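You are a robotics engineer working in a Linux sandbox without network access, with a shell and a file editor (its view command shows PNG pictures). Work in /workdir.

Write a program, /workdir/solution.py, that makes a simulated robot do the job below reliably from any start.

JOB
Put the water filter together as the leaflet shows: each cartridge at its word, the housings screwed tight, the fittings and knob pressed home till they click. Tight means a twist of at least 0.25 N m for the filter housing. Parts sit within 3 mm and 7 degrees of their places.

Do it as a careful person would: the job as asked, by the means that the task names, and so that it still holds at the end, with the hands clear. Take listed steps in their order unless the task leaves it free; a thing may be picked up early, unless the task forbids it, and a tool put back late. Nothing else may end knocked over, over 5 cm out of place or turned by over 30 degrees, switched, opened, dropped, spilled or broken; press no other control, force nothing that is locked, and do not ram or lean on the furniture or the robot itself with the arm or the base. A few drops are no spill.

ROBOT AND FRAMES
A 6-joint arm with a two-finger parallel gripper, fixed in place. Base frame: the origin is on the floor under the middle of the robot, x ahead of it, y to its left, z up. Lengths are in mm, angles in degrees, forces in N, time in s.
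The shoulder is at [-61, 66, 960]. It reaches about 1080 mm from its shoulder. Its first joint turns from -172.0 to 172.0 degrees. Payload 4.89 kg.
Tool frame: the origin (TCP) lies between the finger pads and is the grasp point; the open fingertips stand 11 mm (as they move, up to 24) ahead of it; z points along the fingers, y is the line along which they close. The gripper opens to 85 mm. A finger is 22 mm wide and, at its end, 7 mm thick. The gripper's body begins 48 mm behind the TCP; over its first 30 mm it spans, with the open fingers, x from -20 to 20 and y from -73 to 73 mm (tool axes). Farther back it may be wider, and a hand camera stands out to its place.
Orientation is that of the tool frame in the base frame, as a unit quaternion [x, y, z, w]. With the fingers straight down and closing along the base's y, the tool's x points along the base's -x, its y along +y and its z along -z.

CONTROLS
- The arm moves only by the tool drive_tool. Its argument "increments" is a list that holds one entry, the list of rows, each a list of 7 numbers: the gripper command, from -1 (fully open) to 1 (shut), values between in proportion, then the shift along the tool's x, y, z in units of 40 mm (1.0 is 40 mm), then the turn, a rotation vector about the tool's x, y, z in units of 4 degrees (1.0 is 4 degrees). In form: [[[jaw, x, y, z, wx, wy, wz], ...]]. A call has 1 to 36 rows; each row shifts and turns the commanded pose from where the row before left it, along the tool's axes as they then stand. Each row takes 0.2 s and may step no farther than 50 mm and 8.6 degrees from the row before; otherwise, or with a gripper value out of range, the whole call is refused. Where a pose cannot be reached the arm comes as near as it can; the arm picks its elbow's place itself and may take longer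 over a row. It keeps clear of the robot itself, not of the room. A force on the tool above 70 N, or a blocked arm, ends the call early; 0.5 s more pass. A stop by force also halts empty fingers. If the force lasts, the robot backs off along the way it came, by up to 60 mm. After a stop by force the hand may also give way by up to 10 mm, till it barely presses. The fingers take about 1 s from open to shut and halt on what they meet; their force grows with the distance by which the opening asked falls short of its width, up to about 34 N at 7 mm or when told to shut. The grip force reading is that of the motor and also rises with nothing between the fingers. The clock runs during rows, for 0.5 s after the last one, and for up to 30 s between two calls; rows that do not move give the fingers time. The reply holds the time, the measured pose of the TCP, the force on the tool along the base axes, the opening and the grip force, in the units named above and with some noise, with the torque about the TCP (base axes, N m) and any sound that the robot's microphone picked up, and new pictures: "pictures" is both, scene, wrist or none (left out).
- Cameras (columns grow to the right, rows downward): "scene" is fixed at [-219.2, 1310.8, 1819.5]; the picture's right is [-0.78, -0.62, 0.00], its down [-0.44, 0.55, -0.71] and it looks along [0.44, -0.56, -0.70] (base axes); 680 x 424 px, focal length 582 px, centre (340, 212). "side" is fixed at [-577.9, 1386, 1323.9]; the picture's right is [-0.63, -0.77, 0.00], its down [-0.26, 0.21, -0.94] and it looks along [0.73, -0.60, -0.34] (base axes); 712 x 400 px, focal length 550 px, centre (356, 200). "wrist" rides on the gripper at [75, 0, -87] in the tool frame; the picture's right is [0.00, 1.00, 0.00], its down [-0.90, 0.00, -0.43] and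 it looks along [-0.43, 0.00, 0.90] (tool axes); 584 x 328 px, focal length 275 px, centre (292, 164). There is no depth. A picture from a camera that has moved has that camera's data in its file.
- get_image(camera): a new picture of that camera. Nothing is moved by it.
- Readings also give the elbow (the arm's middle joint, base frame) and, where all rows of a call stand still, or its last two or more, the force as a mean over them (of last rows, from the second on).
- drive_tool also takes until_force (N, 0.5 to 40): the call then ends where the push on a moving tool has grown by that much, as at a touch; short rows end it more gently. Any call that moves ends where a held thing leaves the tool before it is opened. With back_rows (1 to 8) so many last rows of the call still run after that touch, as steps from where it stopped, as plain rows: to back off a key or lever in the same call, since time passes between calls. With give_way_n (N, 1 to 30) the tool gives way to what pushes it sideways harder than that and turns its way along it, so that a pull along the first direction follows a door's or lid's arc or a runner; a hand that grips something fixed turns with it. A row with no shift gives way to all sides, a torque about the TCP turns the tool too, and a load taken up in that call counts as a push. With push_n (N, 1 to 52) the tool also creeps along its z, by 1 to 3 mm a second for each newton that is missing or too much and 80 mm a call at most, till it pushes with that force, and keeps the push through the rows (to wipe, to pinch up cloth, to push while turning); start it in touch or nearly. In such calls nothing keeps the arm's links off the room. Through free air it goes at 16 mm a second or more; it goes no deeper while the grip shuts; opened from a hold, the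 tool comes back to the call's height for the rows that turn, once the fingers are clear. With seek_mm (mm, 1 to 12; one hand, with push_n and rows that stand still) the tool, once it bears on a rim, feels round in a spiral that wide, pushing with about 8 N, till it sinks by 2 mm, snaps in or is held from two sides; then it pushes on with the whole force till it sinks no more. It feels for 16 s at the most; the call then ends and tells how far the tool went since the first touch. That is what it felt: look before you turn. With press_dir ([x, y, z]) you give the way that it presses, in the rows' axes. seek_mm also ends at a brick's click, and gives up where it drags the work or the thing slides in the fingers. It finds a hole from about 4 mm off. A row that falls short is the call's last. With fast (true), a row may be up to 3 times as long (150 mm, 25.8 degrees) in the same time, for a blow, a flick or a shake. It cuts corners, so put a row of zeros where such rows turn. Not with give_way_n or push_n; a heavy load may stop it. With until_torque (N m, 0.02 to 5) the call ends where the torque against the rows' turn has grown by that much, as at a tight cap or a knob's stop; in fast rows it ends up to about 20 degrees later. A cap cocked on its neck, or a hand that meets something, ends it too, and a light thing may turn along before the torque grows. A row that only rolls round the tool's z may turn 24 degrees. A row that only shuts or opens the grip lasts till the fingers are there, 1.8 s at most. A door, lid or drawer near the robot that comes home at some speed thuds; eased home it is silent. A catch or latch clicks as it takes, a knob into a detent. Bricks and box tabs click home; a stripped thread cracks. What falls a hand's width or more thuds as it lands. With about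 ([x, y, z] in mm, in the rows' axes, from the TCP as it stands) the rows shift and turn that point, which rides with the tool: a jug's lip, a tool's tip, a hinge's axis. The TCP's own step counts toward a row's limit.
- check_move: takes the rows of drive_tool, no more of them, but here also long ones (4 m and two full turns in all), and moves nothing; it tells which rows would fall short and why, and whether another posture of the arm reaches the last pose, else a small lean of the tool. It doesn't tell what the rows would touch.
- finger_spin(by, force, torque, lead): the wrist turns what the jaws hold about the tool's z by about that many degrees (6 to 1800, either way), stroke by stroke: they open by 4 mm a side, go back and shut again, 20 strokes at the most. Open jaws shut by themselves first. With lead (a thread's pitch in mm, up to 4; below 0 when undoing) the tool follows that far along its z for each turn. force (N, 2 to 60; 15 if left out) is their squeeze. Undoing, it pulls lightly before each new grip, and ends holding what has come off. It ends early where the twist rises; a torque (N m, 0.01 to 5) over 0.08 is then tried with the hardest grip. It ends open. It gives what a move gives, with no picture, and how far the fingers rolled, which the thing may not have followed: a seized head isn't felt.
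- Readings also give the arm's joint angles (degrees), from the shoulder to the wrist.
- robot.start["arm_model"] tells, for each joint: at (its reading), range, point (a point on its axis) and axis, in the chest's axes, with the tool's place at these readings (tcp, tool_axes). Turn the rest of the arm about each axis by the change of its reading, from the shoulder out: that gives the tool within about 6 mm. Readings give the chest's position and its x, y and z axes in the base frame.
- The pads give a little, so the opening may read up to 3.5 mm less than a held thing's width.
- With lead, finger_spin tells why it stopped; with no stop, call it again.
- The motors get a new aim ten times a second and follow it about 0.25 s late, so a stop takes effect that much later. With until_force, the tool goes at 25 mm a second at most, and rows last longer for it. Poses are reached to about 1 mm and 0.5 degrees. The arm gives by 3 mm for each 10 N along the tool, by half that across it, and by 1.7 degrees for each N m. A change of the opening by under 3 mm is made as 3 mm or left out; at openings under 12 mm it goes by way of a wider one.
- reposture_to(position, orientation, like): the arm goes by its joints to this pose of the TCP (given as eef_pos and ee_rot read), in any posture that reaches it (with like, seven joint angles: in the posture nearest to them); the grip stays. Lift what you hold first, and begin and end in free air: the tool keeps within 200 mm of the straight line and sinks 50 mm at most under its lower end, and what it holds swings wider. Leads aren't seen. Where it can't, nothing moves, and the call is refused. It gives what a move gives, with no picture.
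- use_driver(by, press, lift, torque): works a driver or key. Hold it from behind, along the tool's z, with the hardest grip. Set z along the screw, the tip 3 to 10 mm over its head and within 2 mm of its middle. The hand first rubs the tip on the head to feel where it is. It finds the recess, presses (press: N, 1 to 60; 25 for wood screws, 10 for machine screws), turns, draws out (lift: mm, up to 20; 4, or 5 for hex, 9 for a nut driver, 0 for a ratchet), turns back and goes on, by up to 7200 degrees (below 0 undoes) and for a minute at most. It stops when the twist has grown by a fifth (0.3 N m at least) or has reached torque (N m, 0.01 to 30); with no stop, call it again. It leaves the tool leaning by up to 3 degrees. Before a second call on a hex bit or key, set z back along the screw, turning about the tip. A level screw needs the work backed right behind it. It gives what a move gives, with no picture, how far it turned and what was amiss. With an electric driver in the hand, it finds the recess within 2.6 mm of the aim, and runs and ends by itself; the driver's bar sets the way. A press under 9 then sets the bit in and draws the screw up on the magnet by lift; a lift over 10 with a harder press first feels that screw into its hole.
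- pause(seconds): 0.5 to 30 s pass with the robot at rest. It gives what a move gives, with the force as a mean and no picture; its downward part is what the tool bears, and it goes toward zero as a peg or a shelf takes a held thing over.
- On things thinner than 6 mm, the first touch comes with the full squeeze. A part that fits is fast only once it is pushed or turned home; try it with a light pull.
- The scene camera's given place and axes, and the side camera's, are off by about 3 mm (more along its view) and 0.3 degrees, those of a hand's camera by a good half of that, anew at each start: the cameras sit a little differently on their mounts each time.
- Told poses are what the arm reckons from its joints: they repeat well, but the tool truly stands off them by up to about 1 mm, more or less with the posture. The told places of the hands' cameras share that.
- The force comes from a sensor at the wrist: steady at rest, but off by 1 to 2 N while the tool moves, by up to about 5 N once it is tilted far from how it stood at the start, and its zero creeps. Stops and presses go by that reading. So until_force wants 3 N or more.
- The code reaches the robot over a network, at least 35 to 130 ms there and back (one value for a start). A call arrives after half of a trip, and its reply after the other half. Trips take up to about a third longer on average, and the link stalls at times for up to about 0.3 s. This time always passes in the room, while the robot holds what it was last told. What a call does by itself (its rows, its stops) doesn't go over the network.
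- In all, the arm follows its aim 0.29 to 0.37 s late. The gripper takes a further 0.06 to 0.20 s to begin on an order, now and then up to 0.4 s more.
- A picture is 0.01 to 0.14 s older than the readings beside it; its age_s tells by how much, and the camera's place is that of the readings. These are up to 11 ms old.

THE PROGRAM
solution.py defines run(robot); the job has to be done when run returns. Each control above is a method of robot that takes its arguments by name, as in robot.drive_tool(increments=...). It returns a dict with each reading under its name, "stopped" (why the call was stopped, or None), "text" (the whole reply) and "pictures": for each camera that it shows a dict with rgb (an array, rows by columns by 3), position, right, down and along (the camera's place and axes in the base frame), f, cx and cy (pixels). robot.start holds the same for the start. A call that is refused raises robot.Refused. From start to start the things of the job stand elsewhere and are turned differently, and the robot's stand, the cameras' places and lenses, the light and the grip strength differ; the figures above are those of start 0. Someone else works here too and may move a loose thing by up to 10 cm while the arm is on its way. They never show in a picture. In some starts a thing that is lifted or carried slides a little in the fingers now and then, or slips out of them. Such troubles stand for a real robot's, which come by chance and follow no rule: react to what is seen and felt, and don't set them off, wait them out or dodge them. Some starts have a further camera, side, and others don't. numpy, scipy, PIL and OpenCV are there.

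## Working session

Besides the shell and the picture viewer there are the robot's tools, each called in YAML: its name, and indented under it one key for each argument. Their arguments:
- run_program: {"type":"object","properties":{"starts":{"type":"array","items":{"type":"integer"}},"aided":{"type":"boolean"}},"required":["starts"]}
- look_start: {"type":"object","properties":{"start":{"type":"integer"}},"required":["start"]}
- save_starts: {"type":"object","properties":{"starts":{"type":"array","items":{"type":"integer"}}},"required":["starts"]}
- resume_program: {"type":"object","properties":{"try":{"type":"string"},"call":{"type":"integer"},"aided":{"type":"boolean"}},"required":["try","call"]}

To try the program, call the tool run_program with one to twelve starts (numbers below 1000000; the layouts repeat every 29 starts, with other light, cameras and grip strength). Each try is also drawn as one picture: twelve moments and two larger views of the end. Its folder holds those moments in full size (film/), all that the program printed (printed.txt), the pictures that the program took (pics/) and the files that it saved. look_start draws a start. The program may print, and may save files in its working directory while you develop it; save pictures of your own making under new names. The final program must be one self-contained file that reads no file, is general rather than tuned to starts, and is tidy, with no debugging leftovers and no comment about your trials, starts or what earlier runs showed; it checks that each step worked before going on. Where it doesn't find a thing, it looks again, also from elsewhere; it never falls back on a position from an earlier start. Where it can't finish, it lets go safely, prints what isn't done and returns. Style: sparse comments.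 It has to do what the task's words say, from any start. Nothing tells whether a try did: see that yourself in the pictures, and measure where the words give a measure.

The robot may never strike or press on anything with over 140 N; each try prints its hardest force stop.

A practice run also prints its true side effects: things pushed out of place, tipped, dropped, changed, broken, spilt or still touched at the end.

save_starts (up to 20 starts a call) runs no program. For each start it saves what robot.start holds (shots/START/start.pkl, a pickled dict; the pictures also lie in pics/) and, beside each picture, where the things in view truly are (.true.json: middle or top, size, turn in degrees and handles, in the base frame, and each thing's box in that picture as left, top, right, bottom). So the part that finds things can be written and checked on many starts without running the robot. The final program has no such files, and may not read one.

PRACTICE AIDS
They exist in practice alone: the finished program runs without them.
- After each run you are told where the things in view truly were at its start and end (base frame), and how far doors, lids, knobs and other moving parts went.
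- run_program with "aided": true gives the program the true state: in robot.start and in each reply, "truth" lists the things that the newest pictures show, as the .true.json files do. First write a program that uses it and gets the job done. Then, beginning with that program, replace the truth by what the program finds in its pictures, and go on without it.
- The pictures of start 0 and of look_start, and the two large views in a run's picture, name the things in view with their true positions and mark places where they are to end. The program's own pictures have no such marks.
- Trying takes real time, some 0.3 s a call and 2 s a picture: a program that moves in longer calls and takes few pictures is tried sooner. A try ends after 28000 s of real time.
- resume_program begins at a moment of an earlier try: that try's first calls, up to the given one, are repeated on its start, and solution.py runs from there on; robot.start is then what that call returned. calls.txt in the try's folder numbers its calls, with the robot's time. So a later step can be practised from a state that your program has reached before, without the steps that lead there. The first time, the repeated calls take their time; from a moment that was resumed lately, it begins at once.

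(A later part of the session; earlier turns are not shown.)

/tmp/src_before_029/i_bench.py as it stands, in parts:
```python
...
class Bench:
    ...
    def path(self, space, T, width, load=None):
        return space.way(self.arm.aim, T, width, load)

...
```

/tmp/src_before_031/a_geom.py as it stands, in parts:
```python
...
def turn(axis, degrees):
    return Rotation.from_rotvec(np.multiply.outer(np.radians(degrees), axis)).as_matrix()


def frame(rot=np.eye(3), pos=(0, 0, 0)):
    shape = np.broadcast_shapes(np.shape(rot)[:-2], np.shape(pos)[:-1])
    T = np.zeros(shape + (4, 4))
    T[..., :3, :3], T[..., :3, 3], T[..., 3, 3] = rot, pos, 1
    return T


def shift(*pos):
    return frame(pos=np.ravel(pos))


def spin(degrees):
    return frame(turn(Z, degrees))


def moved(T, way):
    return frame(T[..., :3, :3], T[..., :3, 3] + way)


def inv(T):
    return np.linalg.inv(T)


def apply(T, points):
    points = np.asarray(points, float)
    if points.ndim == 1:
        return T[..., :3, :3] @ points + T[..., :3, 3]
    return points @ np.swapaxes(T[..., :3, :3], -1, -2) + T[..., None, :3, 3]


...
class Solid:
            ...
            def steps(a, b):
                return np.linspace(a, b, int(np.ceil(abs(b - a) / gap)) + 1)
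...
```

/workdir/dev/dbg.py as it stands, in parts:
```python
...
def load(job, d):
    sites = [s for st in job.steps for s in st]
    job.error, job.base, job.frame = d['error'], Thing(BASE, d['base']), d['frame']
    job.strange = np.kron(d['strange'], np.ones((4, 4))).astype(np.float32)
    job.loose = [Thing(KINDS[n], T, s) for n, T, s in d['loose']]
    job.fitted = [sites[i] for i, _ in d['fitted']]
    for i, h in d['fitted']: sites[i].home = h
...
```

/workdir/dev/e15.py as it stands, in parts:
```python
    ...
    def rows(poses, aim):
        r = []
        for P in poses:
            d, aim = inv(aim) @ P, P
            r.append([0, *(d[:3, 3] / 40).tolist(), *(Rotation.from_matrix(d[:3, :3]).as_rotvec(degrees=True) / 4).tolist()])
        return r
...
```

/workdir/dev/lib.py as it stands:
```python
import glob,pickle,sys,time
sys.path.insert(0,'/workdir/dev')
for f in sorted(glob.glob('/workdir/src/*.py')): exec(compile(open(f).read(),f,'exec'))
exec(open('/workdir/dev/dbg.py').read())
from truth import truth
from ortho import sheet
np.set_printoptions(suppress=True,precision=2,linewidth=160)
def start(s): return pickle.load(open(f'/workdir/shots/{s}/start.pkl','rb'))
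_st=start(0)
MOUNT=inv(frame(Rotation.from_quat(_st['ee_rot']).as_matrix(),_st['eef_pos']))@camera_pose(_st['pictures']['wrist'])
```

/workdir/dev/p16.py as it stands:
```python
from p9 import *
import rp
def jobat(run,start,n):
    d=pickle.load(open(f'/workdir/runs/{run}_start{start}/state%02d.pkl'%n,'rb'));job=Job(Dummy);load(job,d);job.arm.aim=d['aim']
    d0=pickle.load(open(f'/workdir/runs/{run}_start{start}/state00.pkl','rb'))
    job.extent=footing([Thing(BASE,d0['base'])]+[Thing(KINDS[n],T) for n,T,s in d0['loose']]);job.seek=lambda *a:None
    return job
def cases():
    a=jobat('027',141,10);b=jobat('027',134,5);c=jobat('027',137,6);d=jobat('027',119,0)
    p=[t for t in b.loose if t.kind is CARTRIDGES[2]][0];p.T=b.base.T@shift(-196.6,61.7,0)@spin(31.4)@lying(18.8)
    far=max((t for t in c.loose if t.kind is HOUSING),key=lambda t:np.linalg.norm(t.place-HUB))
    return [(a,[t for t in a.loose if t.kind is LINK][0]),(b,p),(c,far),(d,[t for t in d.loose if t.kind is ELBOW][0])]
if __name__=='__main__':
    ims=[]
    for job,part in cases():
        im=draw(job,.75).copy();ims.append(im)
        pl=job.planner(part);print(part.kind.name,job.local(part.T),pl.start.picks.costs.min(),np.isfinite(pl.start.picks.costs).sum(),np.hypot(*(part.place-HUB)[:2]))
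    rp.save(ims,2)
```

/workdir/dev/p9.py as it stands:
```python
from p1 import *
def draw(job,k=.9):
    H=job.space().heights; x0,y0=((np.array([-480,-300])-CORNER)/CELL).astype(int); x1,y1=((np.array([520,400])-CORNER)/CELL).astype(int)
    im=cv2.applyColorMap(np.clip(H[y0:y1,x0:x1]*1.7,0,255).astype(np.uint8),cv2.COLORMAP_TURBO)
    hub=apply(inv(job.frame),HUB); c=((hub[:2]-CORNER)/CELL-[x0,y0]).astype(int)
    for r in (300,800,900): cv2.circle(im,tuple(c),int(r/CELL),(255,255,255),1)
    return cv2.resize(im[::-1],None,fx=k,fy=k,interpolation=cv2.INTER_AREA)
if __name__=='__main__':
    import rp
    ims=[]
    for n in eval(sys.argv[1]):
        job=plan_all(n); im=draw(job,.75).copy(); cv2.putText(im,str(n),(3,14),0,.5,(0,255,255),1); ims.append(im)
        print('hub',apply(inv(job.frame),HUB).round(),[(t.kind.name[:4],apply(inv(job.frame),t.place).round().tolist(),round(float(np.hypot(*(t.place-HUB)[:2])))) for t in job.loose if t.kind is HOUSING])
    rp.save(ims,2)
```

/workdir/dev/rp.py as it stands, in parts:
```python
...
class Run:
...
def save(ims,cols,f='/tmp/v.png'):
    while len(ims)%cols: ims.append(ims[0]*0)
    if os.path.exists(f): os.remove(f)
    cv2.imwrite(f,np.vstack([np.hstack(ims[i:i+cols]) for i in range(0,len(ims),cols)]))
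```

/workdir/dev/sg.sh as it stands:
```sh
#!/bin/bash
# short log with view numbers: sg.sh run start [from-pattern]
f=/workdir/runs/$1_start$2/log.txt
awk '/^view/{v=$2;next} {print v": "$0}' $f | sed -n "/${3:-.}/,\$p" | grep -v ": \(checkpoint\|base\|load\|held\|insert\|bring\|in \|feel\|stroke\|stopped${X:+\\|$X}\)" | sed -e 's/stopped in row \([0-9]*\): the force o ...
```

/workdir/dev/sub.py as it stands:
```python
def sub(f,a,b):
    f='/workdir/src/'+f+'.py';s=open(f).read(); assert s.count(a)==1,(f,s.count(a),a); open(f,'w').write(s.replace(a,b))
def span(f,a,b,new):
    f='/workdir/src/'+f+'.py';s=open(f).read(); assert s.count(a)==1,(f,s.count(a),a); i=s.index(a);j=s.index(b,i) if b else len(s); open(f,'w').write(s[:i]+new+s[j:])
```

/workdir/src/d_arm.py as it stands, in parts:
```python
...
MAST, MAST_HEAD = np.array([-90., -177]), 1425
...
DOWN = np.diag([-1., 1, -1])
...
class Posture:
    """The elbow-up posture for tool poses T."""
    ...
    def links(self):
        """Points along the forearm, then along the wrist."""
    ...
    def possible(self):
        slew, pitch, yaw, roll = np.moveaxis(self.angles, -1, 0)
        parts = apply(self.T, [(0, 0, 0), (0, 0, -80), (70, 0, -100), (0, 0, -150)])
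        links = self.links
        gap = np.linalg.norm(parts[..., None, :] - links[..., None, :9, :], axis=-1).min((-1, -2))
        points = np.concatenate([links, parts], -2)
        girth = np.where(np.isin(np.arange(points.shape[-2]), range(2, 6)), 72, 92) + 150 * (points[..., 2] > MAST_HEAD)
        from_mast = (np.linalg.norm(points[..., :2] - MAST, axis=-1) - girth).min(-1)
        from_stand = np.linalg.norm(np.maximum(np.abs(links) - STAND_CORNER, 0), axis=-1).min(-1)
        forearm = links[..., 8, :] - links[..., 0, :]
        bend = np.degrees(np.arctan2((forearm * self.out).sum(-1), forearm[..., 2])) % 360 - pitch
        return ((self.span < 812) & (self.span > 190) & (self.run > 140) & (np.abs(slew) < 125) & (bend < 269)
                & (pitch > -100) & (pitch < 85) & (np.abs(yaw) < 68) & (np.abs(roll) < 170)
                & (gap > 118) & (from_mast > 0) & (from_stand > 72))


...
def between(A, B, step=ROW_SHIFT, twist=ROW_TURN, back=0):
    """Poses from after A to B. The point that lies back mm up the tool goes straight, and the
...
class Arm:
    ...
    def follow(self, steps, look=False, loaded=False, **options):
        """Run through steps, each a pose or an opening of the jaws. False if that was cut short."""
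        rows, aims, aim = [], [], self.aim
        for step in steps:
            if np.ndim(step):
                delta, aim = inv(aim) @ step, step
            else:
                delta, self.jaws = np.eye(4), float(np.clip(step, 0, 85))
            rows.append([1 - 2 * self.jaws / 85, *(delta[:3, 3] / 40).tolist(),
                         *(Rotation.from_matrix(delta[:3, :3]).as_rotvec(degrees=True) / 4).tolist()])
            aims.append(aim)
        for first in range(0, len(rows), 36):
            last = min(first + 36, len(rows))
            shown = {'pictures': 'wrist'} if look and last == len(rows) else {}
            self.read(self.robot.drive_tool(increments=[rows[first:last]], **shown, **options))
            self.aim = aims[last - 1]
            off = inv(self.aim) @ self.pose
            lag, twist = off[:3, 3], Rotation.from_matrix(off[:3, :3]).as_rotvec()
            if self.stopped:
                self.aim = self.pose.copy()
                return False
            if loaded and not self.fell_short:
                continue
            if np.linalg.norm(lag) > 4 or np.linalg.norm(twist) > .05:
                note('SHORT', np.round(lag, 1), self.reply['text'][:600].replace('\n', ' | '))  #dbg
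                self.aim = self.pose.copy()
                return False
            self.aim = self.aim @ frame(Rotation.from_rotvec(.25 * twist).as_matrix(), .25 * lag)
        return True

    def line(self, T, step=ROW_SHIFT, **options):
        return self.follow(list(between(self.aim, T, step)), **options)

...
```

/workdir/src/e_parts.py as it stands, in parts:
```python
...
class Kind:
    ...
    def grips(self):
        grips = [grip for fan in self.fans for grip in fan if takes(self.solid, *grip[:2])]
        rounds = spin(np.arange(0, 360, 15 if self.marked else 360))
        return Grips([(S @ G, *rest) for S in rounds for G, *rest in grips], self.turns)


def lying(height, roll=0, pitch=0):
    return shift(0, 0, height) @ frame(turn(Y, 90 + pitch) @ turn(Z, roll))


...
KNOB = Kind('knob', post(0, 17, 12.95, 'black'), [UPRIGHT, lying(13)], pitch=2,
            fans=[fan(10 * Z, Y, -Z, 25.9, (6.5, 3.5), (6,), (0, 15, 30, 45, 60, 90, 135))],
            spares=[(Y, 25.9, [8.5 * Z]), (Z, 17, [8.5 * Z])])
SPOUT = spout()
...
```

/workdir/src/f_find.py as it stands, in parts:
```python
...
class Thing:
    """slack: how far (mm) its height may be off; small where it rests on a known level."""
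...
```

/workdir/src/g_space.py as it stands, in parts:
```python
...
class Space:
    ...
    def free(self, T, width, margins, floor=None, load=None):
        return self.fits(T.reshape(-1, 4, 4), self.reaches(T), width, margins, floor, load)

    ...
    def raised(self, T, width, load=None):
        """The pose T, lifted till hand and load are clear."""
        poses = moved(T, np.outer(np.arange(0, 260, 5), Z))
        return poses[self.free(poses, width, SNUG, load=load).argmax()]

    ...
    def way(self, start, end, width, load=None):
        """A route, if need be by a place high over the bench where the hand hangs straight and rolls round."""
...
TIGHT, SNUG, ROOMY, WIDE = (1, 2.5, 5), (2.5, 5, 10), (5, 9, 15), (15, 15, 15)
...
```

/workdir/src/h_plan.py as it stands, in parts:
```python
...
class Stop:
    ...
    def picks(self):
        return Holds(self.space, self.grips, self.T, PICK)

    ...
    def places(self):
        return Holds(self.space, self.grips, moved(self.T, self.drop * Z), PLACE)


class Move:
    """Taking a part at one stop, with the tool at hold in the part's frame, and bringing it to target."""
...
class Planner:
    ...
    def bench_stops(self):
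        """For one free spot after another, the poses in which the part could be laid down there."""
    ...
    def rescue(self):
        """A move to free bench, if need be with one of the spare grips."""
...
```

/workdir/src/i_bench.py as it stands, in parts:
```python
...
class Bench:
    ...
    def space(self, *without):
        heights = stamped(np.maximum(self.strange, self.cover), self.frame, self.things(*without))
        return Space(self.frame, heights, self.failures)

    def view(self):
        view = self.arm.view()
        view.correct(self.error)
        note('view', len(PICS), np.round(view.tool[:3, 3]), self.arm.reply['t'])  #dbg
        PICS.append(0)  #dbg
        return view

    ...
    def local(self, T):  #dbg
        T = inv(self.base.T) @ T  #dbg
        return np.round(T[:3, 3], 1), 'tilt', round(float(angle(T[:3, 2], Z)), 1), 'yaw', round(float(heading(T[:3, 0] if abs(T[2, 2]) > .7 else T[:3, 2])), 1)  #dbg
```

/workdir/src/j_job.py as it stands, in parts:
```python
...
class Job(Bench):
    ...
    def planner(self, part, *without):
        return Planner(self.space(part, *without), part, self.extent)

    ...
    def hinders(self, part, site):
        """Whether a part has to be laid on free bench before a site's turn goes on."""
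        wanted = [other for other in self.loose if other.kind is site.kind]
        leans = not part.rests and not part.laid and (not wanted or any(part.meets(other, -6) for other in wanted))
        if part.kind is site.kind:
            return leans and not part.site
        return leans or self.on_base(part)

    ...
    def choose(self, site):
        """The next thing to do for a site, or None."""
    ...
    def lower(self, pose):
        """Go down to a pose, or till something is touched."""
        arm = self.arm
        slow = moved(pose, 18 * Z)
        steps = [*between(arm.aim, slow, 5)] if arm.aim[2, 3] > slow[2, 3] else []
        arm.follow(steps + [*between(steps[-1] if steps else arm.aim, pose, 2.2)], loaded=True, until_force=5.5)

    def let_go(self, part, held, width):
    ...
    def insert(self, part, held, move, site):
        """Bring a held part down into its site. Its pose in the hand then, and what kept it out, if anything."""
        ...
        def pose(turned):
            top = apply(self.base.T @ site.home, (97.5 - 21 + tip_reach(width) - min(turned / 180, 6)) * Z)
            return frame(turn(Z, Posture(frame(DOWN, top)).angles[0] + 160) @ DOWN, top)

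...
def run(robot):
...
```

```bash
cd /workdir; cat src/c_view.py
```

```text
# ---------------------------------------------------------------- pictures

PALEST, GLOSS = 3.2, .7


def ramp(x, low, high):
    return np.clip((x - low) / (high - low), 0, 1)


def levels(share):
    """An image of shares from 0 to 1, packed into bytes."""
    return np.clip(share * 255 + .5, 0, 255).astype(np.uint8)


def shares(image):
    return image * np.float32(1 / 255) if image.dtype == np.uint8 else image


def sample(image, uv):
    uv = np.asarray(uv, np.float32)
    flat = uv.reshape(-1, 2)
    rows = -(-len(flat) // 4096)
    grid = np.zeros((rows * 4096 if rows > 1 else max(len(flat), 1), 2), np.float32)
    grid[:len(flat)] = flat
    out = cv2.remap(image, grid.reshape(max(rows, 1), -1, 2), None, cv2.INTER_LINEAR,
                    borderMode=cv2.BORDER_REPLICATE)
    return shares(out.reshape(len(grid), -1)[:len(flat)].reshape(uv.shape[:-1] + image.shape[2:]))


def disc(radius):
    n = int(radius + .5)
    return (np.hypot(*np.mgrid[-n:n + 1, -n:n + 1]) <= radius + .3).astype(np.uint8)


def camera_pose(picture):
    axes = np.column_stack([picture[k] for k in ('right', 'down', 'along')])
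    return frame(Rotation.from_matrix(axes).as_matrix(), picture['position'])


class View:
    """A picture with its camera, its colour classes and, on the wrist, the fingers before it."""

    def __init__(self, picture, mount=None, width=85):
        self.rgb = np.asarray(picture['rgb'])
        self.f, self.middle = picture['f'], np.array([picture['cx'], picture['cy']]) - .5
        self.size = np.array(self.rgb.shape[1::-1])
        self.told = camera_pose(picture)
        self.tool = None if mount is None else self.told @ inv(mount)
        self.fingers = None if mount is None else fingers(round(width))
        self.correct(np.eye(4))
        self.classify()

    def correct(self, error):
        self.error, self.pose = error, self.told @ error
        self.eye, self.R = self.pose[:3, 3], self.pose[:3, :3]

    def classify(self):
        rgb = self.rgb.astype(np.float32)
        smooth = cv2.GaussianBlur(rgb, (0, 0), .7)
        few = smooth[::4, ::4].reshape(-1, 3)
        few = few[(few.max(1) > 55) & (few.max(1) < 245)]
        logs = np.log(few + 1)
        tint = logs - logs.mean(1, keepdims=True)
        cast = np.array([.08, 0, -.08])
        for width in (.15, .1, .06, .06):
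            weight = np.exp(-np.sum((tint - cast) ** 2, 1) / (2 * width ** 2)) + 1e-12
            cast = weight @ tint / weight.sum()
        self.level = float(np.exp(weight @ logs.mean(1) / weight.sum()))
        gain = np.exp(-cast).astype(np.float32)
        balanced = smooth * (gain + (1 - gain) * ramp(smooth.min(2, keepdims=True), 215, 250))
        hue, _, value = cv2.split(cv2.cvtColor(balanced, cv2.COLOR_RGB2HSV))
        sat = (value - balanced.min(2)) / (value + 8)
        light = value / self.level

        def band(middle, half, soft):
            return ramp(np.abs(wrap(hue - middle)), half + soft, half)

        plain, dark = ramp(sat, .42, .27), levels(ramp(light, 1.1, .7))
        self.tones = {'red': levels(band(0, 13, 6) * ramp(sat, .3, .5)),
                      'green': levels(band(125, 40, 20) * ramp(sat, .18, .38)),
                      'blue': levels(band(218, 22, 15) * ramp(sat, .22, .42)),
                      'glass': levels(band(218, 30, 20) * ramp(sat, .06, .2)),
                      'orange': levels(band(21, 7, 6) * ramp(sat, .4, .56)),
                      'wood': levels(band(30, 12, 8) * ramp(sat, .17, .3) * ramp(sat, .78, .65)),
                      'white': levels(plain * ramp(light, .35, .65)),
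                      'black': levels(ramp(light, .85, .55) * ramp(sat, .5, .35)),
                      'grey': levels(plain), 'hole': dark, 'hand': dark}
        self.light, self.pallor = light, levels(balanced.min(2) / self.level / PALEST)
        self.colour = cv2.GaussianBlur(rgb, (0, 0), .55)

    def clear(self):
        """Where the fingers don't hide the bench."""
        uv = np.stack(np.meshgrid(*(np.arange(n // 4) * 4 + 1.5 for n in self.size)), -1)
        clear = np.isinf(self.screened(self.rays(uv.reshape(-1, 2)))).reshape(uv.shape[:2]).astype(np.float32)
        return levels(cv2.resize(cv2.erode(clear, np.ones((3, 3))), tuple(self.size)))

    def bare(self):
        """Where the picture shows a wide, even surface."""
        smooth = np.log(cv2.GaussianBlur(self.rgb.astype(np.float32), (0, 0), 1.1) + 25)
        slope = np.hypot(cv2.Sobel(smooth, -1, 1, 0), cv2.Sobel(smooth, -1, 0, 1)).max(2) / 8
        even = (slope < np.clip(3.2 * np.percentile(slope, 30), .012, .025)) & (self.clear > 127)
        _, labels, stats, _ = cv2.connectedComponentsWithStats(
            cv2.morphologyEx(even.astype(np.uint8), cv2.MORPH_OPEN, disc(2.5)), connectivity=4)
        wide = (stats[labels, cv2.CC_STAT_AREA] > 9000) & (labels > 0)
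        return cv2.morphologyEx(levels(wide), cv2.MORPH_CLOSE, disc(2))

    def cues(self):
        """For each tone, a map of where it stands out from its surroundings."""
        def relative(image):
            small = cv2.medianBlur(np.clip(image[::2, ::2] * 80, 8, 255).astype(np.uint8), 51)
            return image * 80 / cv2.resize(small, tuple(self.size))
        plain, busy = shares(self.tones['grey']), 1 - shares(self.bare)
        dark = levels(ramp(relative(self.light), .85, .55) * busy)
        floor = cv2.morphologyEx(self.light, cv2.MORPH_OPEN, disc(np.clip(11 * self.f / (self.eye[2] - TABLE), 3, 25)))
        return {**self.tones, 'black': dark, 'hole': dark,
                'white': levels(ramp(relative(PALEST * shares(self.pallor)), 1, 1.25) * plain * busy),
                'metal': levels(ramp(self.light / (floor + .05), 1.03, 1.35) * plain)}

    def blank(self, points, tones):
        """Take some tones out of the picture where it shows the points."""
        uv = self.project(points)
        columns, rows = np.rint(uv[self.inside(uv)]).astype(int).T
        mask = np.zeros(self.light.shape, np.uint8)
        mask[rows, columns] = 1
        mask = cv2.dilate(mask, disc(min(3 * self.f / np.linalg.norm(points[0] - self.eye), 8)))
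        for tone in tones:
            self.tones[TONES[tone]][mask > 0] = 0

    def zoom(self, distance):
        """By how much tolerances in pixels widen for what is that near."""
        return max(1, self.f / distance / 1.3)

    def project(self, points):
        p = (np.asarray(points, float) - self.eye) @ self.R
        return self.f * p[..., :2] / np.maximum(p[..., 2:], 1e-3) + self.middle

    def rays(self, uv):
        uv = (np.asarray(uv, float) - self.middle) / self.f
        return unit(np.concatenate([uv, np.ones_like(uv[..., :1])], -1) @ self.R.T)

    def ground(self, uv, z):
        ray = self.rays(uv)
        return self.eye + ray * ((z - self.eye[2]) / np.minimum(ray[..., 2], -1e-6))[..., None]

    def inside(self, uv, margin=2):
        return np.all((uv >= margin) & (uv <= self.size - 1 - margin), -1)

    def cast(self, solid, T, rays):
        return solid.cast(apply(inv(T), self.eye), rays @ T[:3, :3])

    def screened(self, rays, others=()):
        """How far each ray goes before it meets the fingers or one of the others."""
        depth = np.full(len(rays), np.inf)
        for solid, T in ([(self.fingers, self.tool)] if self.fingers else []) + list(others):
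            depth = np.minimum(depth, self.cast(solid, T, rays)[0])
        return depth

    def shows(self, points, others=(), margin=4):
        points = np.asarray(points, float).reshape(-1, 3)
        reach = np.linalg.norm(points - self.eye, axis=1)
        return (self.inside(self.project(points), margin)
                & (self.screened(unit(points - self.eye), others) > reach - 2))

    def tone_at(self, tone, uv):
        """How well the picture at uv (points by places by 2) suits each point's tone."""
        out = np.ones(uv.shape[:-1], np.float32)
        for t in np.unique(tone):
            if TONES[t] in self.tones:
                out[tone == t] = sample(self.tones[TONES[t]], uv[tone == t])
        return out


# ---------------------------------------------------------------- fitting models to pictures

BRIGHTNESS = np.array([{'hand': -2, 'black': -2, 'hole': -2, 'white': 1}.get(t, 0) for t in TONES])
VIVID = np.array([t in ('red', 'green', 'blue', 'orange', 'wood') for t in TONES])


class Outline:
    """The edges that a solid at pose T should show in a view."""

    def __init__(self, view, solid, T, others=()):
        self.view = view
        points = apply(T, solid.outline(apply(inv(T), view.eye)))
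        uv = view.project(points)
        index = np.flatnonzero(view.inside(uv, 3))
        points, uv = points[index], uv[index]
        run = view.project(points + .1 * solid.runs[index] @ T[:3, :3].T) - uv
        normal = unit(run[:, ::-1] * [1, -1])
        reach = np.linalg.norm(points - view.eye, axis=1)
        keep = np.linalg.norm(run, axis=1) > .02 * view.f / reach
        rays = view.rays(np.vstack([uv - .3 * normal, uv + .3 * normal, uv - 1.6 * normal, uv + 1.6 * normal]))
        depth, piece = (x.reshape(4, -1) for x in view.cast(solid, T, rays))
        play = 4 + .8 * np.abs(solid.limb[index])
        mine = (piece[:2] == solid.owner[index]) & (np.abs(depth[:2] - reach) < play)
        flip = mine[1] & ~mine[0]
        tone = solid.tone[piece]
        inner, outer = np.where(flip, tone[3], tone[2]), np.where(flip, tone[2], tone[3])
        keep &= (mine[0] ^ mine[1]) & (tone[0] != tone[1]) & (inner != outer) & (inner > 0)
        keep &= (tone[0] == tone[2]) & (tone[1] == tone[3]) & (inner != TONE['glass'])
        keep &= depth[:2].min(0) > reach - play
        normal[flip] *= -1
        keep = np.flatnonzero(keep)
        rays = view.rays(np.vstack([uv[keep] - 2 * normal[keep], uv[keep] + 2 * normal[keep]]))
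        keep = keep[view.screened(rays, others).reshape(2, -1).min(0) > reach[keep]]
        self.index, self.points, self.uv, self.normal = index[keep], points[keep], uv[keep], normal[keep]
        self.inner, self.outer = inner[keep], outer[keep]
        self.zoom = view.zoom(reach[keep].mean()) if len(keep) else 1

    def __len__(self):
        return len(self.index)

    def evidence(self, uv):
        """How much each place (points by places by 2) looks like its edge, and the contrast there."""
        view, n = self.view, self.normal[:, None]
        step = sample(view.colour, uv - .7 * n) - sample(view.colour, uv + .7 * n)
        contrast = np.sqrt(np.sum(step ** 2, -1)) / view.level
        within, without = uv - 1.7 * n, uv + 1.7 * n
        suits, spills = view.tone_at(self.inner, within), view.tone_at(self.inner, without)
        beyond = view.tone_at(self.outer, without)
        light, light_beyond = sample(view.light, within), sample(view.light, without)
        rise, black = light - light_beyond, self.inner == TONE['black']
        # Black parts are glossy, and mirror some of what is around them.
        dusky = ramp(light[black] / (light_beyond[black] + .01), .85, .6) * sample(view.tones['grey'], within[black])
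        suits[black] = np.maximum(suits[black], GLOSS * dusky)
        sign = np.sign(BRIGHTNESS[self.inner] - BRIGHTNESS[self.outer])[:, None]
        vivid, vivid_beyond = VIVID[self.inner][:, None], VIVID[self.outer][:, None]
        gate = np.where(vivid, np.clip(suits - spills * (self.outer != TONE['hole'])[:, None], 0, 1),
                        suits * np.where(vivid_beyond | (sign == 0), 1, ramp(sign * rise, -.02, .08)))
        gate = gate * (.3 + .7 * beyond)
        busy = np.isin(self.inner, (TONE['metal'], TONE['paper']))
        if busy.any():
            step = sample(view.colour, without[busy]) - sample(view.colour, uv[busy] + 3.2 * n[busy])
            gate[busy] /= 1 + np.sum(step ** 2, -1) / (.1 * view.level) ** 2
        if TONE['paper'] in self.inner:
            gate *= .3 + .7 * sample(view.bare, uv + 9 * n)
        return gate * contrast ** 2 / (contrast ** 2 + .1 ** 2), contrast

    def search(self, span):
        """For each point: where along its normal the edge lies, and how sure that is."""
        span = span * self.zoom
        s = np.arange(-np.ceil(span) - .5, np.ceil(span) + .6, .5)
        strength, contrast = self.evidence(self.uv[:, None] + s[:, None] * self.normal[:, None])
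        left, mid, right = contrast[:, :-2], contrast[:, 1:-1], contrast[:, 2:]
        strength = strength[:, 1:-1] * ((mid >= left) & (mid > right))
        k = np.argmax(strength * (mid + .02) ** .25 * np.exp(-.5 * (s[1:-1] / span) ** 2), 1)
        i = np.arange(len(k))
        fine = .25 * (left - right)[i, k] / np.minimum((left - 2 * mid + right)[i, k], -1e-6)
        return s[1:-1][k] + np.clip(fine, -.3, .3), strength[i, k]

    def rates(self):
        """How the edge's place (px) changes as each point moves (mm)."""
        view = self.view
        p = (self.points - view.eye) @ view.R
        g = np.column_stack([self.normal, -np.sum(self.normal * p[:, :2], 1) / p[:, 2]])
        return (g * (view.f / p[:, 2:])) @ view.R.T
```

```bash
cd /workdir/dev; grep -A17 "^travel cut" ../runs/038_start1001/log.txt | grep "travel cut\|eef_pos\|joint ang\|^out of\|elbow:" | cut -c1-170 | head -40; X=confirm W=150 ./sg.sh 038 1001 | grep -v "^[0-9]*: \(eef\|ee_rot\|ft_\|moment\|opening\|grasp\|joint\|elbow:\|chest\|\[\|out of\)" | grep -B3 -A1 "SHORT" | cut -c1-150 | head -30;  grep -h -A9 "^travel cut" ../runs/038_start100[0235]/log.txt | grep "travel cut\|eef_pos\|joint ang\|^out of\|elbow:" | cut -c1-170 | head -40
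```

```text
travel cut t: 3.5
eef_pos: [175.3, 359.6, 1040.2]
joint angles: [51.2, -16.4, 0.0, 118.4, 99.5, 89.8, 51.7]
elbow: [-20.9, -89.0, 1368.0]
out of reach, approached as far as the arm can: row 5 (row 5: the arm would meet the robot's body; short by 17.0 mm and 0.0 degrees)
travel cut t: 5.5
eef_pos: [175.3, 359.7, 1040.3]
joint angles: [51.4, -16.4, 0.0, 118.4, 99.5, 89.9, 51.8]
elbow: [-20.0, -89.0, 1368.3]
out of reach, approached as far as the arm can: row 1 (row 1: the arm would meet the robot's body; short by 44.0 mm and 0.0 degrees)
travel cut t: 7.7
eef_pos: [175.3, 359.7, 1040.3]
joint angles: [51.4, -16.4, 0.0, 118.4, 99.5, 89.9, 51.8]
elbow: [-20.0, -89.0, 1368.3]
out of reach, approached as far as the arm can: row 1 (row 1: the arm would meet the robot's body; short by 33.0 mm and 0.0 degrees)
travel cut t: 9.8
eef_pos: [175.3, 359.7, 1040.3]
joint angles: [51.4, -16.4, 0.0, 118.4, 99.5, 89.9, 51.8]
elbow: [-20.0, -89.0, 1368.3]
out of reach, approached as far as the arm can: row 1 (row 1: the arm would meet the robot's body; short by 46.0 mm and 1.0 degrees)
travel cut t: 11.8
eef_pos: [176.4, 359.2, 1040.3]
joint angles: [51.2, -16.4, 0.0, 118.4, 99.5, 89.9, 51.6]
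elbow: [-21.0, -88.9, 1368.0]
out of reach, approached as far as the arm can: row 1 (row 1: the arm would meet the robot's body; short by 45.0 mm and 1.0 degrees)
travel cut t: 13.9
eef_pos: [176.4, 359.2, 1040.3]
joint angles: [51.2, -16.4, 0.0, 118.4, 99.5, 89.9, 51.6]
elbow: [-19.8, -89.0, 1368.0]
out of reach, approached as far as the arm can: row 1 (row 1: the arm would meet the robot's body; short by 43.0 mm and 0.0 degrees)
travel cut t: 16.0
eef_pos: [176.4, 359.2, 1040.2]
joint angles: [51.2, -16.4, 0.0, 118.4, 99.5, 89.9, 51.6]
elbow: [-19.8, -89.0, 1368.0]
out of reach, approached as far as the arm can: row 1 (row 1: the arm would meet the robot's body; short by 45.0 mm and 1.0 degrees)
travel cut t: 18.0
eef_pos: [176.4, 359.2, 1040.2]
joint angles: [51.2, -16.4, 0.0, 118.4, 99.5, 89.9, 51.6]
elbow: [-19.8, -89.0, 1368.0]
out of reach, approached as far as the arm can: row 1 (row 1: the arm would meet the robot's body; short by 46.0 mm and 2.0 degrees)
0: SHORT [431.1 284.1 -31] t: 3.5 | eef_pos: [175, 359, 1040] | ee_rot: [0, 1, -0, -0] | ft_force: [0, -0, -0] | moment: [0, 0, 0] | opening: 85.3 | g
0: travel cut t: 3.5
0: SHORT [-0.9 1.1 30. ] t: 4.5 | eef_pos: [175, 359, 1040] | ee_rot: [0, 1, -0, -0] | ft_force: [-0, -0, -0] | moment: [0, -0, 0] | opening: 85.3 | g
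0: SHORT [409.2 337.5 -8] t: 5.5 | eef_pos: [175, 359, 1040] | ee_rot: [0, 1, -0, -0] | ft_force: [-0, -0, -0] | moment: [0, -0, 0] | opening: 85.3 | 
0: travel cut t: 5.5
0: SHORT [-0.8 1. 30. ] t: 6.6 | eef_pos: [175, 359, 1040] | ee_rot: [0, 1, -0, -0] | ft_force: [-0, -0, -0] | moment: [0, -0, 0] | opening: 85.3 | gr
0: SHORT [403.2 385.2 51] t: 7.7 | eef_pos: [175, 359, 1040] | ee_rot: [0, 1, -0, -0] | ft_force: [-0, 0, -0] | moment: [-0, -0, 0] | opening: 85.3 | 
0: travel cut t: 7.7
0: SHORT [-0.8 1. 30. ] t: 8.7 | eef_pos: [175, 359, 1040] | ee_rot: [0, 1, -0, -0] | ft_force: [0, 0, -0] | moment: [0, 0, 0] | opening: 85.3 | grasp
0: SHORT [415.2 284.1 15] t: 9.8 | eef_pos: [175, 359, 1040] | ee_rot: [0, 1, -0, -0] | ft_force: [0, 0, -0] | moment: [-0, 0, 0] | opening: 85.3 | gr
0: travel cut t: 9.8
0: SHORT [-0.8 1. 30. ] t: 10.8 | eef_pos: [175, 359, 1040] | ee_rot: [0, 1, -0, -0] | ft_force: [0, -0, -0] | moment: [0, 0, 0] | opening: 85.3 | gra
0: SHORT [444.8 248.9 35] t: 11.8 | eef_pos: [176, 359, 1040] | ee_rot: [0, 1, -0, -0] | ft_force: [-0, -0, -0] | moment: [0, -0, 0] | opening: 85.3 |
0: travel cut t: 11.8
0: SHORT [-0.8 1. 30] t: 12.9 | eef_pos: [176, 359, 1040] | ee_rot: [0, 1, -0, -0] | ft_force: [-0, -0, -0] | moment: [0, -0, 0] | opening: 85.3 | gra
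0: SHORT [392.3 336.9 38] t: 13.9 | eef_pos: [176, 359, 1040] | ee_rot: [0, 1, -0, -0] | ft_force: [-0, -0, -0] | moment: [0, -0, 0] | opening: 85.3 |
0: travel cut t: 13.9
0: SHORT [-0.8 1. 30. ] t: 14.9 | eef_pos: [176, 359, 1040] | ee_rot: [0, 1, -0, -0] | ft_force: [-0, -0, -0] | moment: [0, -0, 0] | opening: 85.3 | g
0: SHORT [425.3 336.8 231] t: 16.0 | eef_pos: [176, 359, 1040] | ee_rot: [0, 1, -0, -0] | ft_force: [-0, 0, -0] | moment: [0, -0, 0] | opening: 85.3 |
0: travel cut t: 16.0
0: SHORT [-0.8 1. 30. ] t: 17.0 | eef_pos: [176, 359, 1040] | ee_rot: [0, 1, -0, -0] | ft_force: [-0, 0, -0] | moment: [0, -0, 0] | opening: 85.3 | gr
0: SHORT [494. 213.3 254. ] t: 18.0 | eef_pos: [176, 359, 1040] | ee_rot: [0, 1, -0, -0] | ft_force: [-0, -0, -0] | moment: [0, -0, 0] | opening: 85.3
0: travel cut t: 18.0
0: SHORT [-0.8 1. 29] t: 19.1 | eef_pos: [176, 359, 1040] | ee_rot: [0, 1, -0, -0] | ft_force: [-0, -0, -0] | moment: [0, -0, 0] | opening: 85.3 | gra
0: SHORT [328.6 437.4 198] t: 20.1 | eef_pos: [176, 359, 1040] | ee_rot: [0, 1, -0, -0] | ft_force: [-0, 0, -0] | moment: [0, -0, 0] | opening: 85.3 |
0: travel cut t: 20.1
0: SHORT [-0.8 1. 30. ] t: 21.1 | eef_pos: [176, 359, 1040] | ee_rot: [0, 1, -0, -0] | ft_force: [-0, -0, -0] | moment: [0, -0, 0] | opening: 85.3 | g
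0: SHORT [255.1 326.5 47] t: 22.2 | eef_pos: [176, 359, 1040] | ee_rot: [0, 1, -0, -0] | ft_force: [-0, 0, -0] | moment: [-0, -0, 0] | opening: 85.3 |
0: travel cut t: 22.2
0: SHORT [-0.8 1. 30. ] t: 23.2 | eef_pos: [176, 359, 1040] | ee_rot: [0, 1, -0, -0] | ft_force: [-0, -0, -0] | moment: [0, -0, 0] | opening: 85.3 | g
travel cut t: 440.2
eef_pos: [277.4, -813.9, 884.7]
joint angles: [-86.2, 59.4, 0.0, 36.5, 89.2, 83.0, -43.3]
elbow: [91.2, -364.9, 1176.0]
travel cut t: 607.2
eef_pos: [235.4, -866.0, 868.5]
joint angles: [-91.4, 61.9, 0.0, 36.6, 98.2, 75.1, -88.6]
elbow: [58.1, -374.9, 1160.1]
travel cut t: 628.1
eef_pos: [127.3, -655.7, 1004.2]
joint angles: [-95.2, 34.2, 0.0, 62.5, 78.3, 91.8, -5.5]
elbow: [45.0, -239.0, 1310.9]
travel cut t: 414.0
eef_pos: [310.3, 795.9, 930.1]
joint angles: [63.3, 52.1, 0.0, 45.0, 97.0, 89.9, 15.6]
elbow: [205.2, 302.8, 1221.2]
travel cut t: 7.4
eef_pos: [-14.1, -526.2, 1021.3]
joint angles: [-109.8, 15.8, 0.0, 87.1, 85.3, 96.0, -18.9]
elbow: [27.0, -112.0, 1368.9]
out of reach, approached as far as the arm can: row 10 (row 10: the arm would meet the robot's body; short by 18.0 mm and 0.0 degrees)
travel cut t: 106.2
eef_pos: [416.2, -444.6, 863.3]
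joint angles: [-64.9, 21.0, 0.0, 109.1, 130.4, 90.0, 22.5]
elbow: [131.1, -134.8, 1357.0]
travel cut t: 1412.8
eef_pos: [-9.2, -524.7, 1001.2]
joint angles: [-109.4, 16.2, 0.0, 89.6, 88.1, 95.9, -19.1]
elbow: [27.0, -113.8, 1367.9]
```

```bash
cd /workdir/dev; cat > /tmp/q.py <<'E'
import sys; sys.path.insert(0,'/workdir/dev')
from p16 import *
seen={}
for f in sorted(glob.glob('/workdir/runs/03[0-8]_start*/state00.pkl')):
    d=f[:-11]; s=int(d.split('start')[1][:-1])
    L=open(d+'log.txt').readline()
    p=np.array(L[L.index('[')+1:L.index(']')].split(),float)
    base=pickle.load(open(f,'rb'))['base']
    T=frame(DOWN,p); P=Posture(T); e=P.links[0]
    up=Posture(moved(T,100*Z)).links[0]
    seen[s]=(s%29,s,p,apply(inv(base),p).round(),P.angles[0].round(),P.run.round(),np.linalg.norm(e[:2]-MAST).round(),np.linalg.norm(up[:2]-MAST).round())
for r in sorted(seen.values(),key=lambda r:r[:2]): print(*r)
E
OMP_NUM_THREADS=1 python3 /tmp/q.py
```

```text
0 290 [  36.  563. 1030.] [  -1. -380.  290.] 79.0 447.0 295.0 282.0
1 291 [ 229. -398. 1043.] [245. -77. 303.] -85.0 311.0 285.0 295.0
2 292 [ 490.  286. 1076.] [274.  64. 336.] 19.0 399.0 243.0 239.0
3 293 [ 108. -514. 1081.] [362.  52. 341.] -100.0 399.0 222.0 225.0
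4 294 [ 216.  553. 1088.] [-152. -201.  347.] 61.0 459.0 301.0 301.0
5 295 [ 512. -305. 1067.] [ -65. -221.  327.] -48.0 429.0 230.0 230.0
6 296 [ 434. -289. 1048.] [  51. -237.  307.] -54.0 353.0 240.0 244.0
7 297 [ 342.  321. 1074.] [168. -77. 334.] 30.0 306.0 157.0 155.0
8 298 [ 286. -372. 1016.] [ 223. -207.  276.] -77.0 314.0 271.0 285.0
9 299 [ 126. -586. 1006.] [335.  97. 266.] -97.0 474.0 157.0 169.0
10 300 [ 212. -390. 1042.] [184. -61. 302.] -87.0 297.0 299.0 309.0
11 301 [ 255. -404. 1023.] [ 154. -130.  283.] -82.0 328.0 265.0 278.0
12 302 [ 629. -102. 1039.] [-119. -374.  300.] -24.0 462.0 268.0 261.0
13 303 [ 485. -420. 1042.] [  66. -133.  302.] -58.0 482.0 224.0 222.0
14 304 [ 421. -453. 1032.] [106. -99. 292.] -65.0 464.0 211.0 212.0
14 1000 [ 325. -300. 1023.] [ 201. -253.  282.] -68.0 277.0 292.0 303.0
15 305 [  71.  517. 1074.] [ -46. -409.  334.] 74.0 399.0 244.0 240.0
15 1001 [   6.  483. 1054.] [  -8. -473.  314.] 80.0 367.0 220.0 211.0
16 306 [ 466. -407. 1006.] [ 83. -49. 266.] -59.0 459.0 221.0 220.0
16 1002 [ 560.   13. 1071.] [ -12. -469.  332.] -14.0 382.0 231.0 228.0
17 307 [ 542.  189. 1089.] [320.  91. 349.] 6.0 400.0 241.0 240.0
17 1003 [ 334.  523. 1082.] [ -23. -107.  342.] 49.0 475.0 319.0 318.0
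18 308 [ 464. -165. 1089.] [  40. -305.  348.] -40.0 315.0 243.0 243.0
18 1004 [ 291. -536. 1096.] [201.  73. 356.] -80.0 468.0 192.0 191.0
19 309 [ 176. -492. 1034.] [231. -61. 294.] -92.0 387.0 224.0 236.0
19 1005 [ 148. -409. 1023.] [ 260. -143.  283.] -97.0 296.0 301.0 316.0
20 310 [ 420. -425. 1000.] [  24. -145.  260.] -64.0 441.0 214.0 217.0
20 1006 [ 467. -237. 1010.] [ -21. -333.  270.] -47.0 352.0 235.0 240.0
21 311 [ 560.    2. 1021.] [  -1. -528.  281.] -15.0 382.0 236.0 228.0
21 1007 [ 557.   61. 1062.] [   3. -587.  323.] -9.0 382.0 231.0 227.0
22 312 [ 560.  -14. 1046.] [  -0. -463.  306.] -17.0 382.0 233.0 228.0
23 313 [ 557.  -64. 1068.] [-147. -462.  328.] -23.0 383.0 231.0 230.0
24 314 [ 557. -124. 1023.] [-112. -451.  282.] -29.0 394.0 237.0 233.0
25 315 [ 320. -487. 1075.] [186. -94. 335.] -76.0 436.0 207.0 209.0
26 316 [ 290.  463. 1094.] [  54. -126.  354.] 49.0 399.0 242.0 243.0
27 317 [ 335. -403. 1078.] [185. -69. 338.] -72.0 369.0 242.0 244.0
28 318 [ 545. -167. 1072.] [ -59. -347.  332.] -34.0 395.0 233.0 232.0
```

```bash
cd /workdir; cat > /tmp/ed.py <<'E'
import sys; sys.path.insert(0,'/workdir/dev')
from sub import *
sub('d_arm','''        points = np.concatenate([links, parts], -2)
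''','''        points = np.concatenate([links, links[..., :1, :] - 30 * self.out[..., None, :], parts], -2)
''')
sub('d_arm','''            if self.stopped:
                self.aim = self.pose.copy()
                return False
''','''            if self.stopped:
                self.aim = self.pose.copy()
                if rows[last - 1][0] == 1 or 'left the tool' not in self.stopped:
                    return False
                # Open fingers have only come off something that they touched.
                row = first + np.linalg.norm((np.array(aims[first:last]) - self.pose)[:, :3, 3], axis=1).argmin()
                self.jaws = (1 - rows[row][0]) * 85 / 2
                return self.follow([*between(self.aim, aims[row]), *steps[row + 1:]], look, loaded, **options)
''')
sub('i_bench','''        arm = self.arm
        path = space.way(arm.aim, T, min(width, arm.opening))
''','''        arm = self.arm
        if width < arm.opening and not space.free(arm.aim, width, TIGHT)[0]:
            arm.line(space.raised(arm.aim, width), 12)
        path = space.way(arm.aim, T, min(width, arm.opening))
''')
E
python3 /tmp/ed.py; cd dev; cat > p32.py <<'E'
from p16 import *
job=jobat('038',1003,14)
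print([(t.kind.name,job.local(t.T)) for t in job.loose])
job.loose=[t for t in job.loose if t.kind not in (KNOB,SPOUT)]
r=rp.Run('038',1003,14)
import itertools
def admit(thing,idx,w=50):
    job.look_round=lambda *a:[r.view(i,w) for i in idx]
    return job.admit(thing)
import builtins
k=admit(Thing(KNOB,job.base.T@shift(134.6,-178,10.4)@spin(96.8)@frame(turn(Y,155))),(164,165))
print(k and (job.local(k.T),k.rests))
s=admit(Thing(SPOUT,job.base.T@shift(243.6,-148.6,0)@spin(-171.1)@lying(8.7,0,-7)),(166,167))
s2=admit(Thing(SPOUT,job.base.T@shift(243.6,-148.6,0)@spin(-171.1)@lying(8.7,180,-7)),(166,167))
for s in (s,s2): print(s and (job.local(s.T),s.rests))
site=job.steps[-2][0]
for t in job.loose:
    if t.kind.fans: print(t.kind.name,job.hinders(t,site),job.planner(t).rescue())
print(job.choose(site))
E
cat t6.py | head -30; OMP_NUM_THREADS=1 python3 p32.py; tail -3 log.txt
```

```text
from lib import *
import json
from PIL import Image
def pic(f):
    d=json.load(open(f+'.json'));d['rgb']=np.array(Image.open(f+'.png').convert('RGB'));return d
if __name__=='__main__':
    p=pic('runs/018_start61/pics/000_wrist');v=View(p,MOUNT);B=find_base([View(pic('runs/018_start61/pics/'+n)) for n in ('000_scene','000_side')])
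    sp=Space(B,np.maximum(first_heights(B),np.clip((cell_places()[1] - 110) * 2.5, 175, 420)).astype('f'))
    poses,tilts=lookouts(MOUNT,apply(B,(420,150,0)),370)
    cost=effort(v.tool,poses)+.35*tilts+.15*angle(poses[:,:3,0]*[1,1,0],-B[:3,1]);o=np.argsort(cost)[:300];o=o[sp.free(poses[o],85,WIDE)]
    path=np.array(sp.route(v.tool,poses[o[0]],85));P=Posture(path)
    print(np.c_[path[:,:3,3],P.angles,P.span,P.run])
    print(View(pic('runs/018_start61/pics/001_wrist'),MOUNT).tool,path[-1])
[('leaflet', (array([ 34.5, 166.1,  -0.1]), 'tilt', 0.0, 'yaw', -1.7)), ('block', (array([243.3, -11.6,   0.1]), 'tilt', 0.0, 'yaw', 178.5)), ('rack', (array([ -47.6, -157.2,    0. ]), 'tilt', 0.0, 'yaw', 168.3)), ('knob', (array([-115. , -143.5,   13. ]), 'tilt', 90.0, 'yaw', 165.7))]
((array([ 132.4, -181. ,   14.9]), 'tilt', 179.6, 'yaw', -84.3), False)
None
((array([ 243.4, -148.8,    9. ]), 'tilt', 82.6, 'yaw', -171.1), False)
knob True None
spout True None
None
admit knob 0.58 False (array([ 132.4, -181. ,   14.9]), 'tilt', 179.6, 'yaw', -84.3)
admit spout 0.33 False (array([ 243.9, -148.7,    7.7]), 'tilt', 82.0, 'yaw', -171.1)
admit spout 0.44 False (array([ 243.4, -148.8,    9. ]), 'tilt', 82.6, 'yaw', -171.1)
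```

```bash
cd /workdir/dev; cat >> p32.py <<'E'
sp=job.loose[-1]; pl=job.planner(sp)
c=pl.start.picks.costs; print(np.isfinite(c).sum(), np.sort(c+pl.grips.costs)[:8])
for stops in pl.bench_stops():
    print(len(stops),[round((c+pl.grips.costs+s.places.costs).min(),1) for s in stops][:10], stops and apply(inv(job.frame),stops[0].T[:3,3]).round())
    stops.sort(key=lambda stop: (c + pl.grips.costs + stop.places.costs).min())
    if stops:
        legs=c+pl.grips.costs+stops[0].places.costs
        if np.isfinite(legs.min()):
            m=Move(pl.start,stops[0],legs.argmin()); print('  pass',m.passable, Posture(pl.start.picks.poses[legs.argmin()]).angles.round())
rp.save([draw(job,1).copy()],1)
E
OMP_NUM_THREADS=1 python3 p32.py | tail -20
```

```text
[('leaflet', (array([ 34.5, 166.1,  -0.1]), 'tilt', 0.0, 'yaw', -1.7)), ('block', (array([243.3, -11.6,   0.1]), 'tilt', 0.0, 'yaw', 178.5)), ('rack', (array([ -47.6, -157.2,    0. ]), 'tilt', 0.0, 'yaw', 168.3)), ('knob', (array([-115. , -143.5,   13. ]), 'tilt', 90.0, 'yaw', 165.7))]
((array([ 132.4, -181. ,   14.9]), 'tilt', 179.6, 'yaw', -84.3), False)
None
((array([ 243.4, -148.8,    9. ]), 'tilt', 82.6, 'yaw', -171.1), False)
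knob True None
spout True None
None
0 [inf inf inf inf inf inf inf inf]
16 [np.float64(inf), np.float64(inf), np.float64(inf), np.float64(inf), np.float64(inf), np.float64(inf), np.float64(inf), np.float64(inf), np.float64(inf), np.float64(inf)] [-339.  -17.   12.]
16 [np.float64(inf), np.float64(inf), np.float64(inf), np.float64(inf), np.float64(inf), np.float64(inf), np.float64(inf), np.float64(inf), np.float64(inf), np.float64(inf)] [-329.   43.   12.]
16 [np.float64(inf), np.float64(inf), np.float64(inf), np.float64(inf), np.float64(inf), np.float64(inf), np.float64(inf), np.float64(inf), np.float64(inf), np.float64(inf)] [-329.  103.   12.]
15 [np.float64(inf), np.float64(inf), np.float64(inf), np.float64(inf), np.float64(inf), np.float64(inf), np.float64(inf), np.float64(inf), np.float64(inf), np.float64(inf)] [-349.  163.   12.]
12 [np.float64(inf), np.float64(inf), np.float64(inf), np.float64(inf), np.float64(inf), np.float64(inf), np.float64(inf), np.float64(inf), np.float64(inf), np.float64(inf)] [-293. -117.   12.]
1 [np.float64(inf)] [207. 133.  12.]
2 [np.float64(inf), np.float64(inf)] [227. 103.  12.]
```

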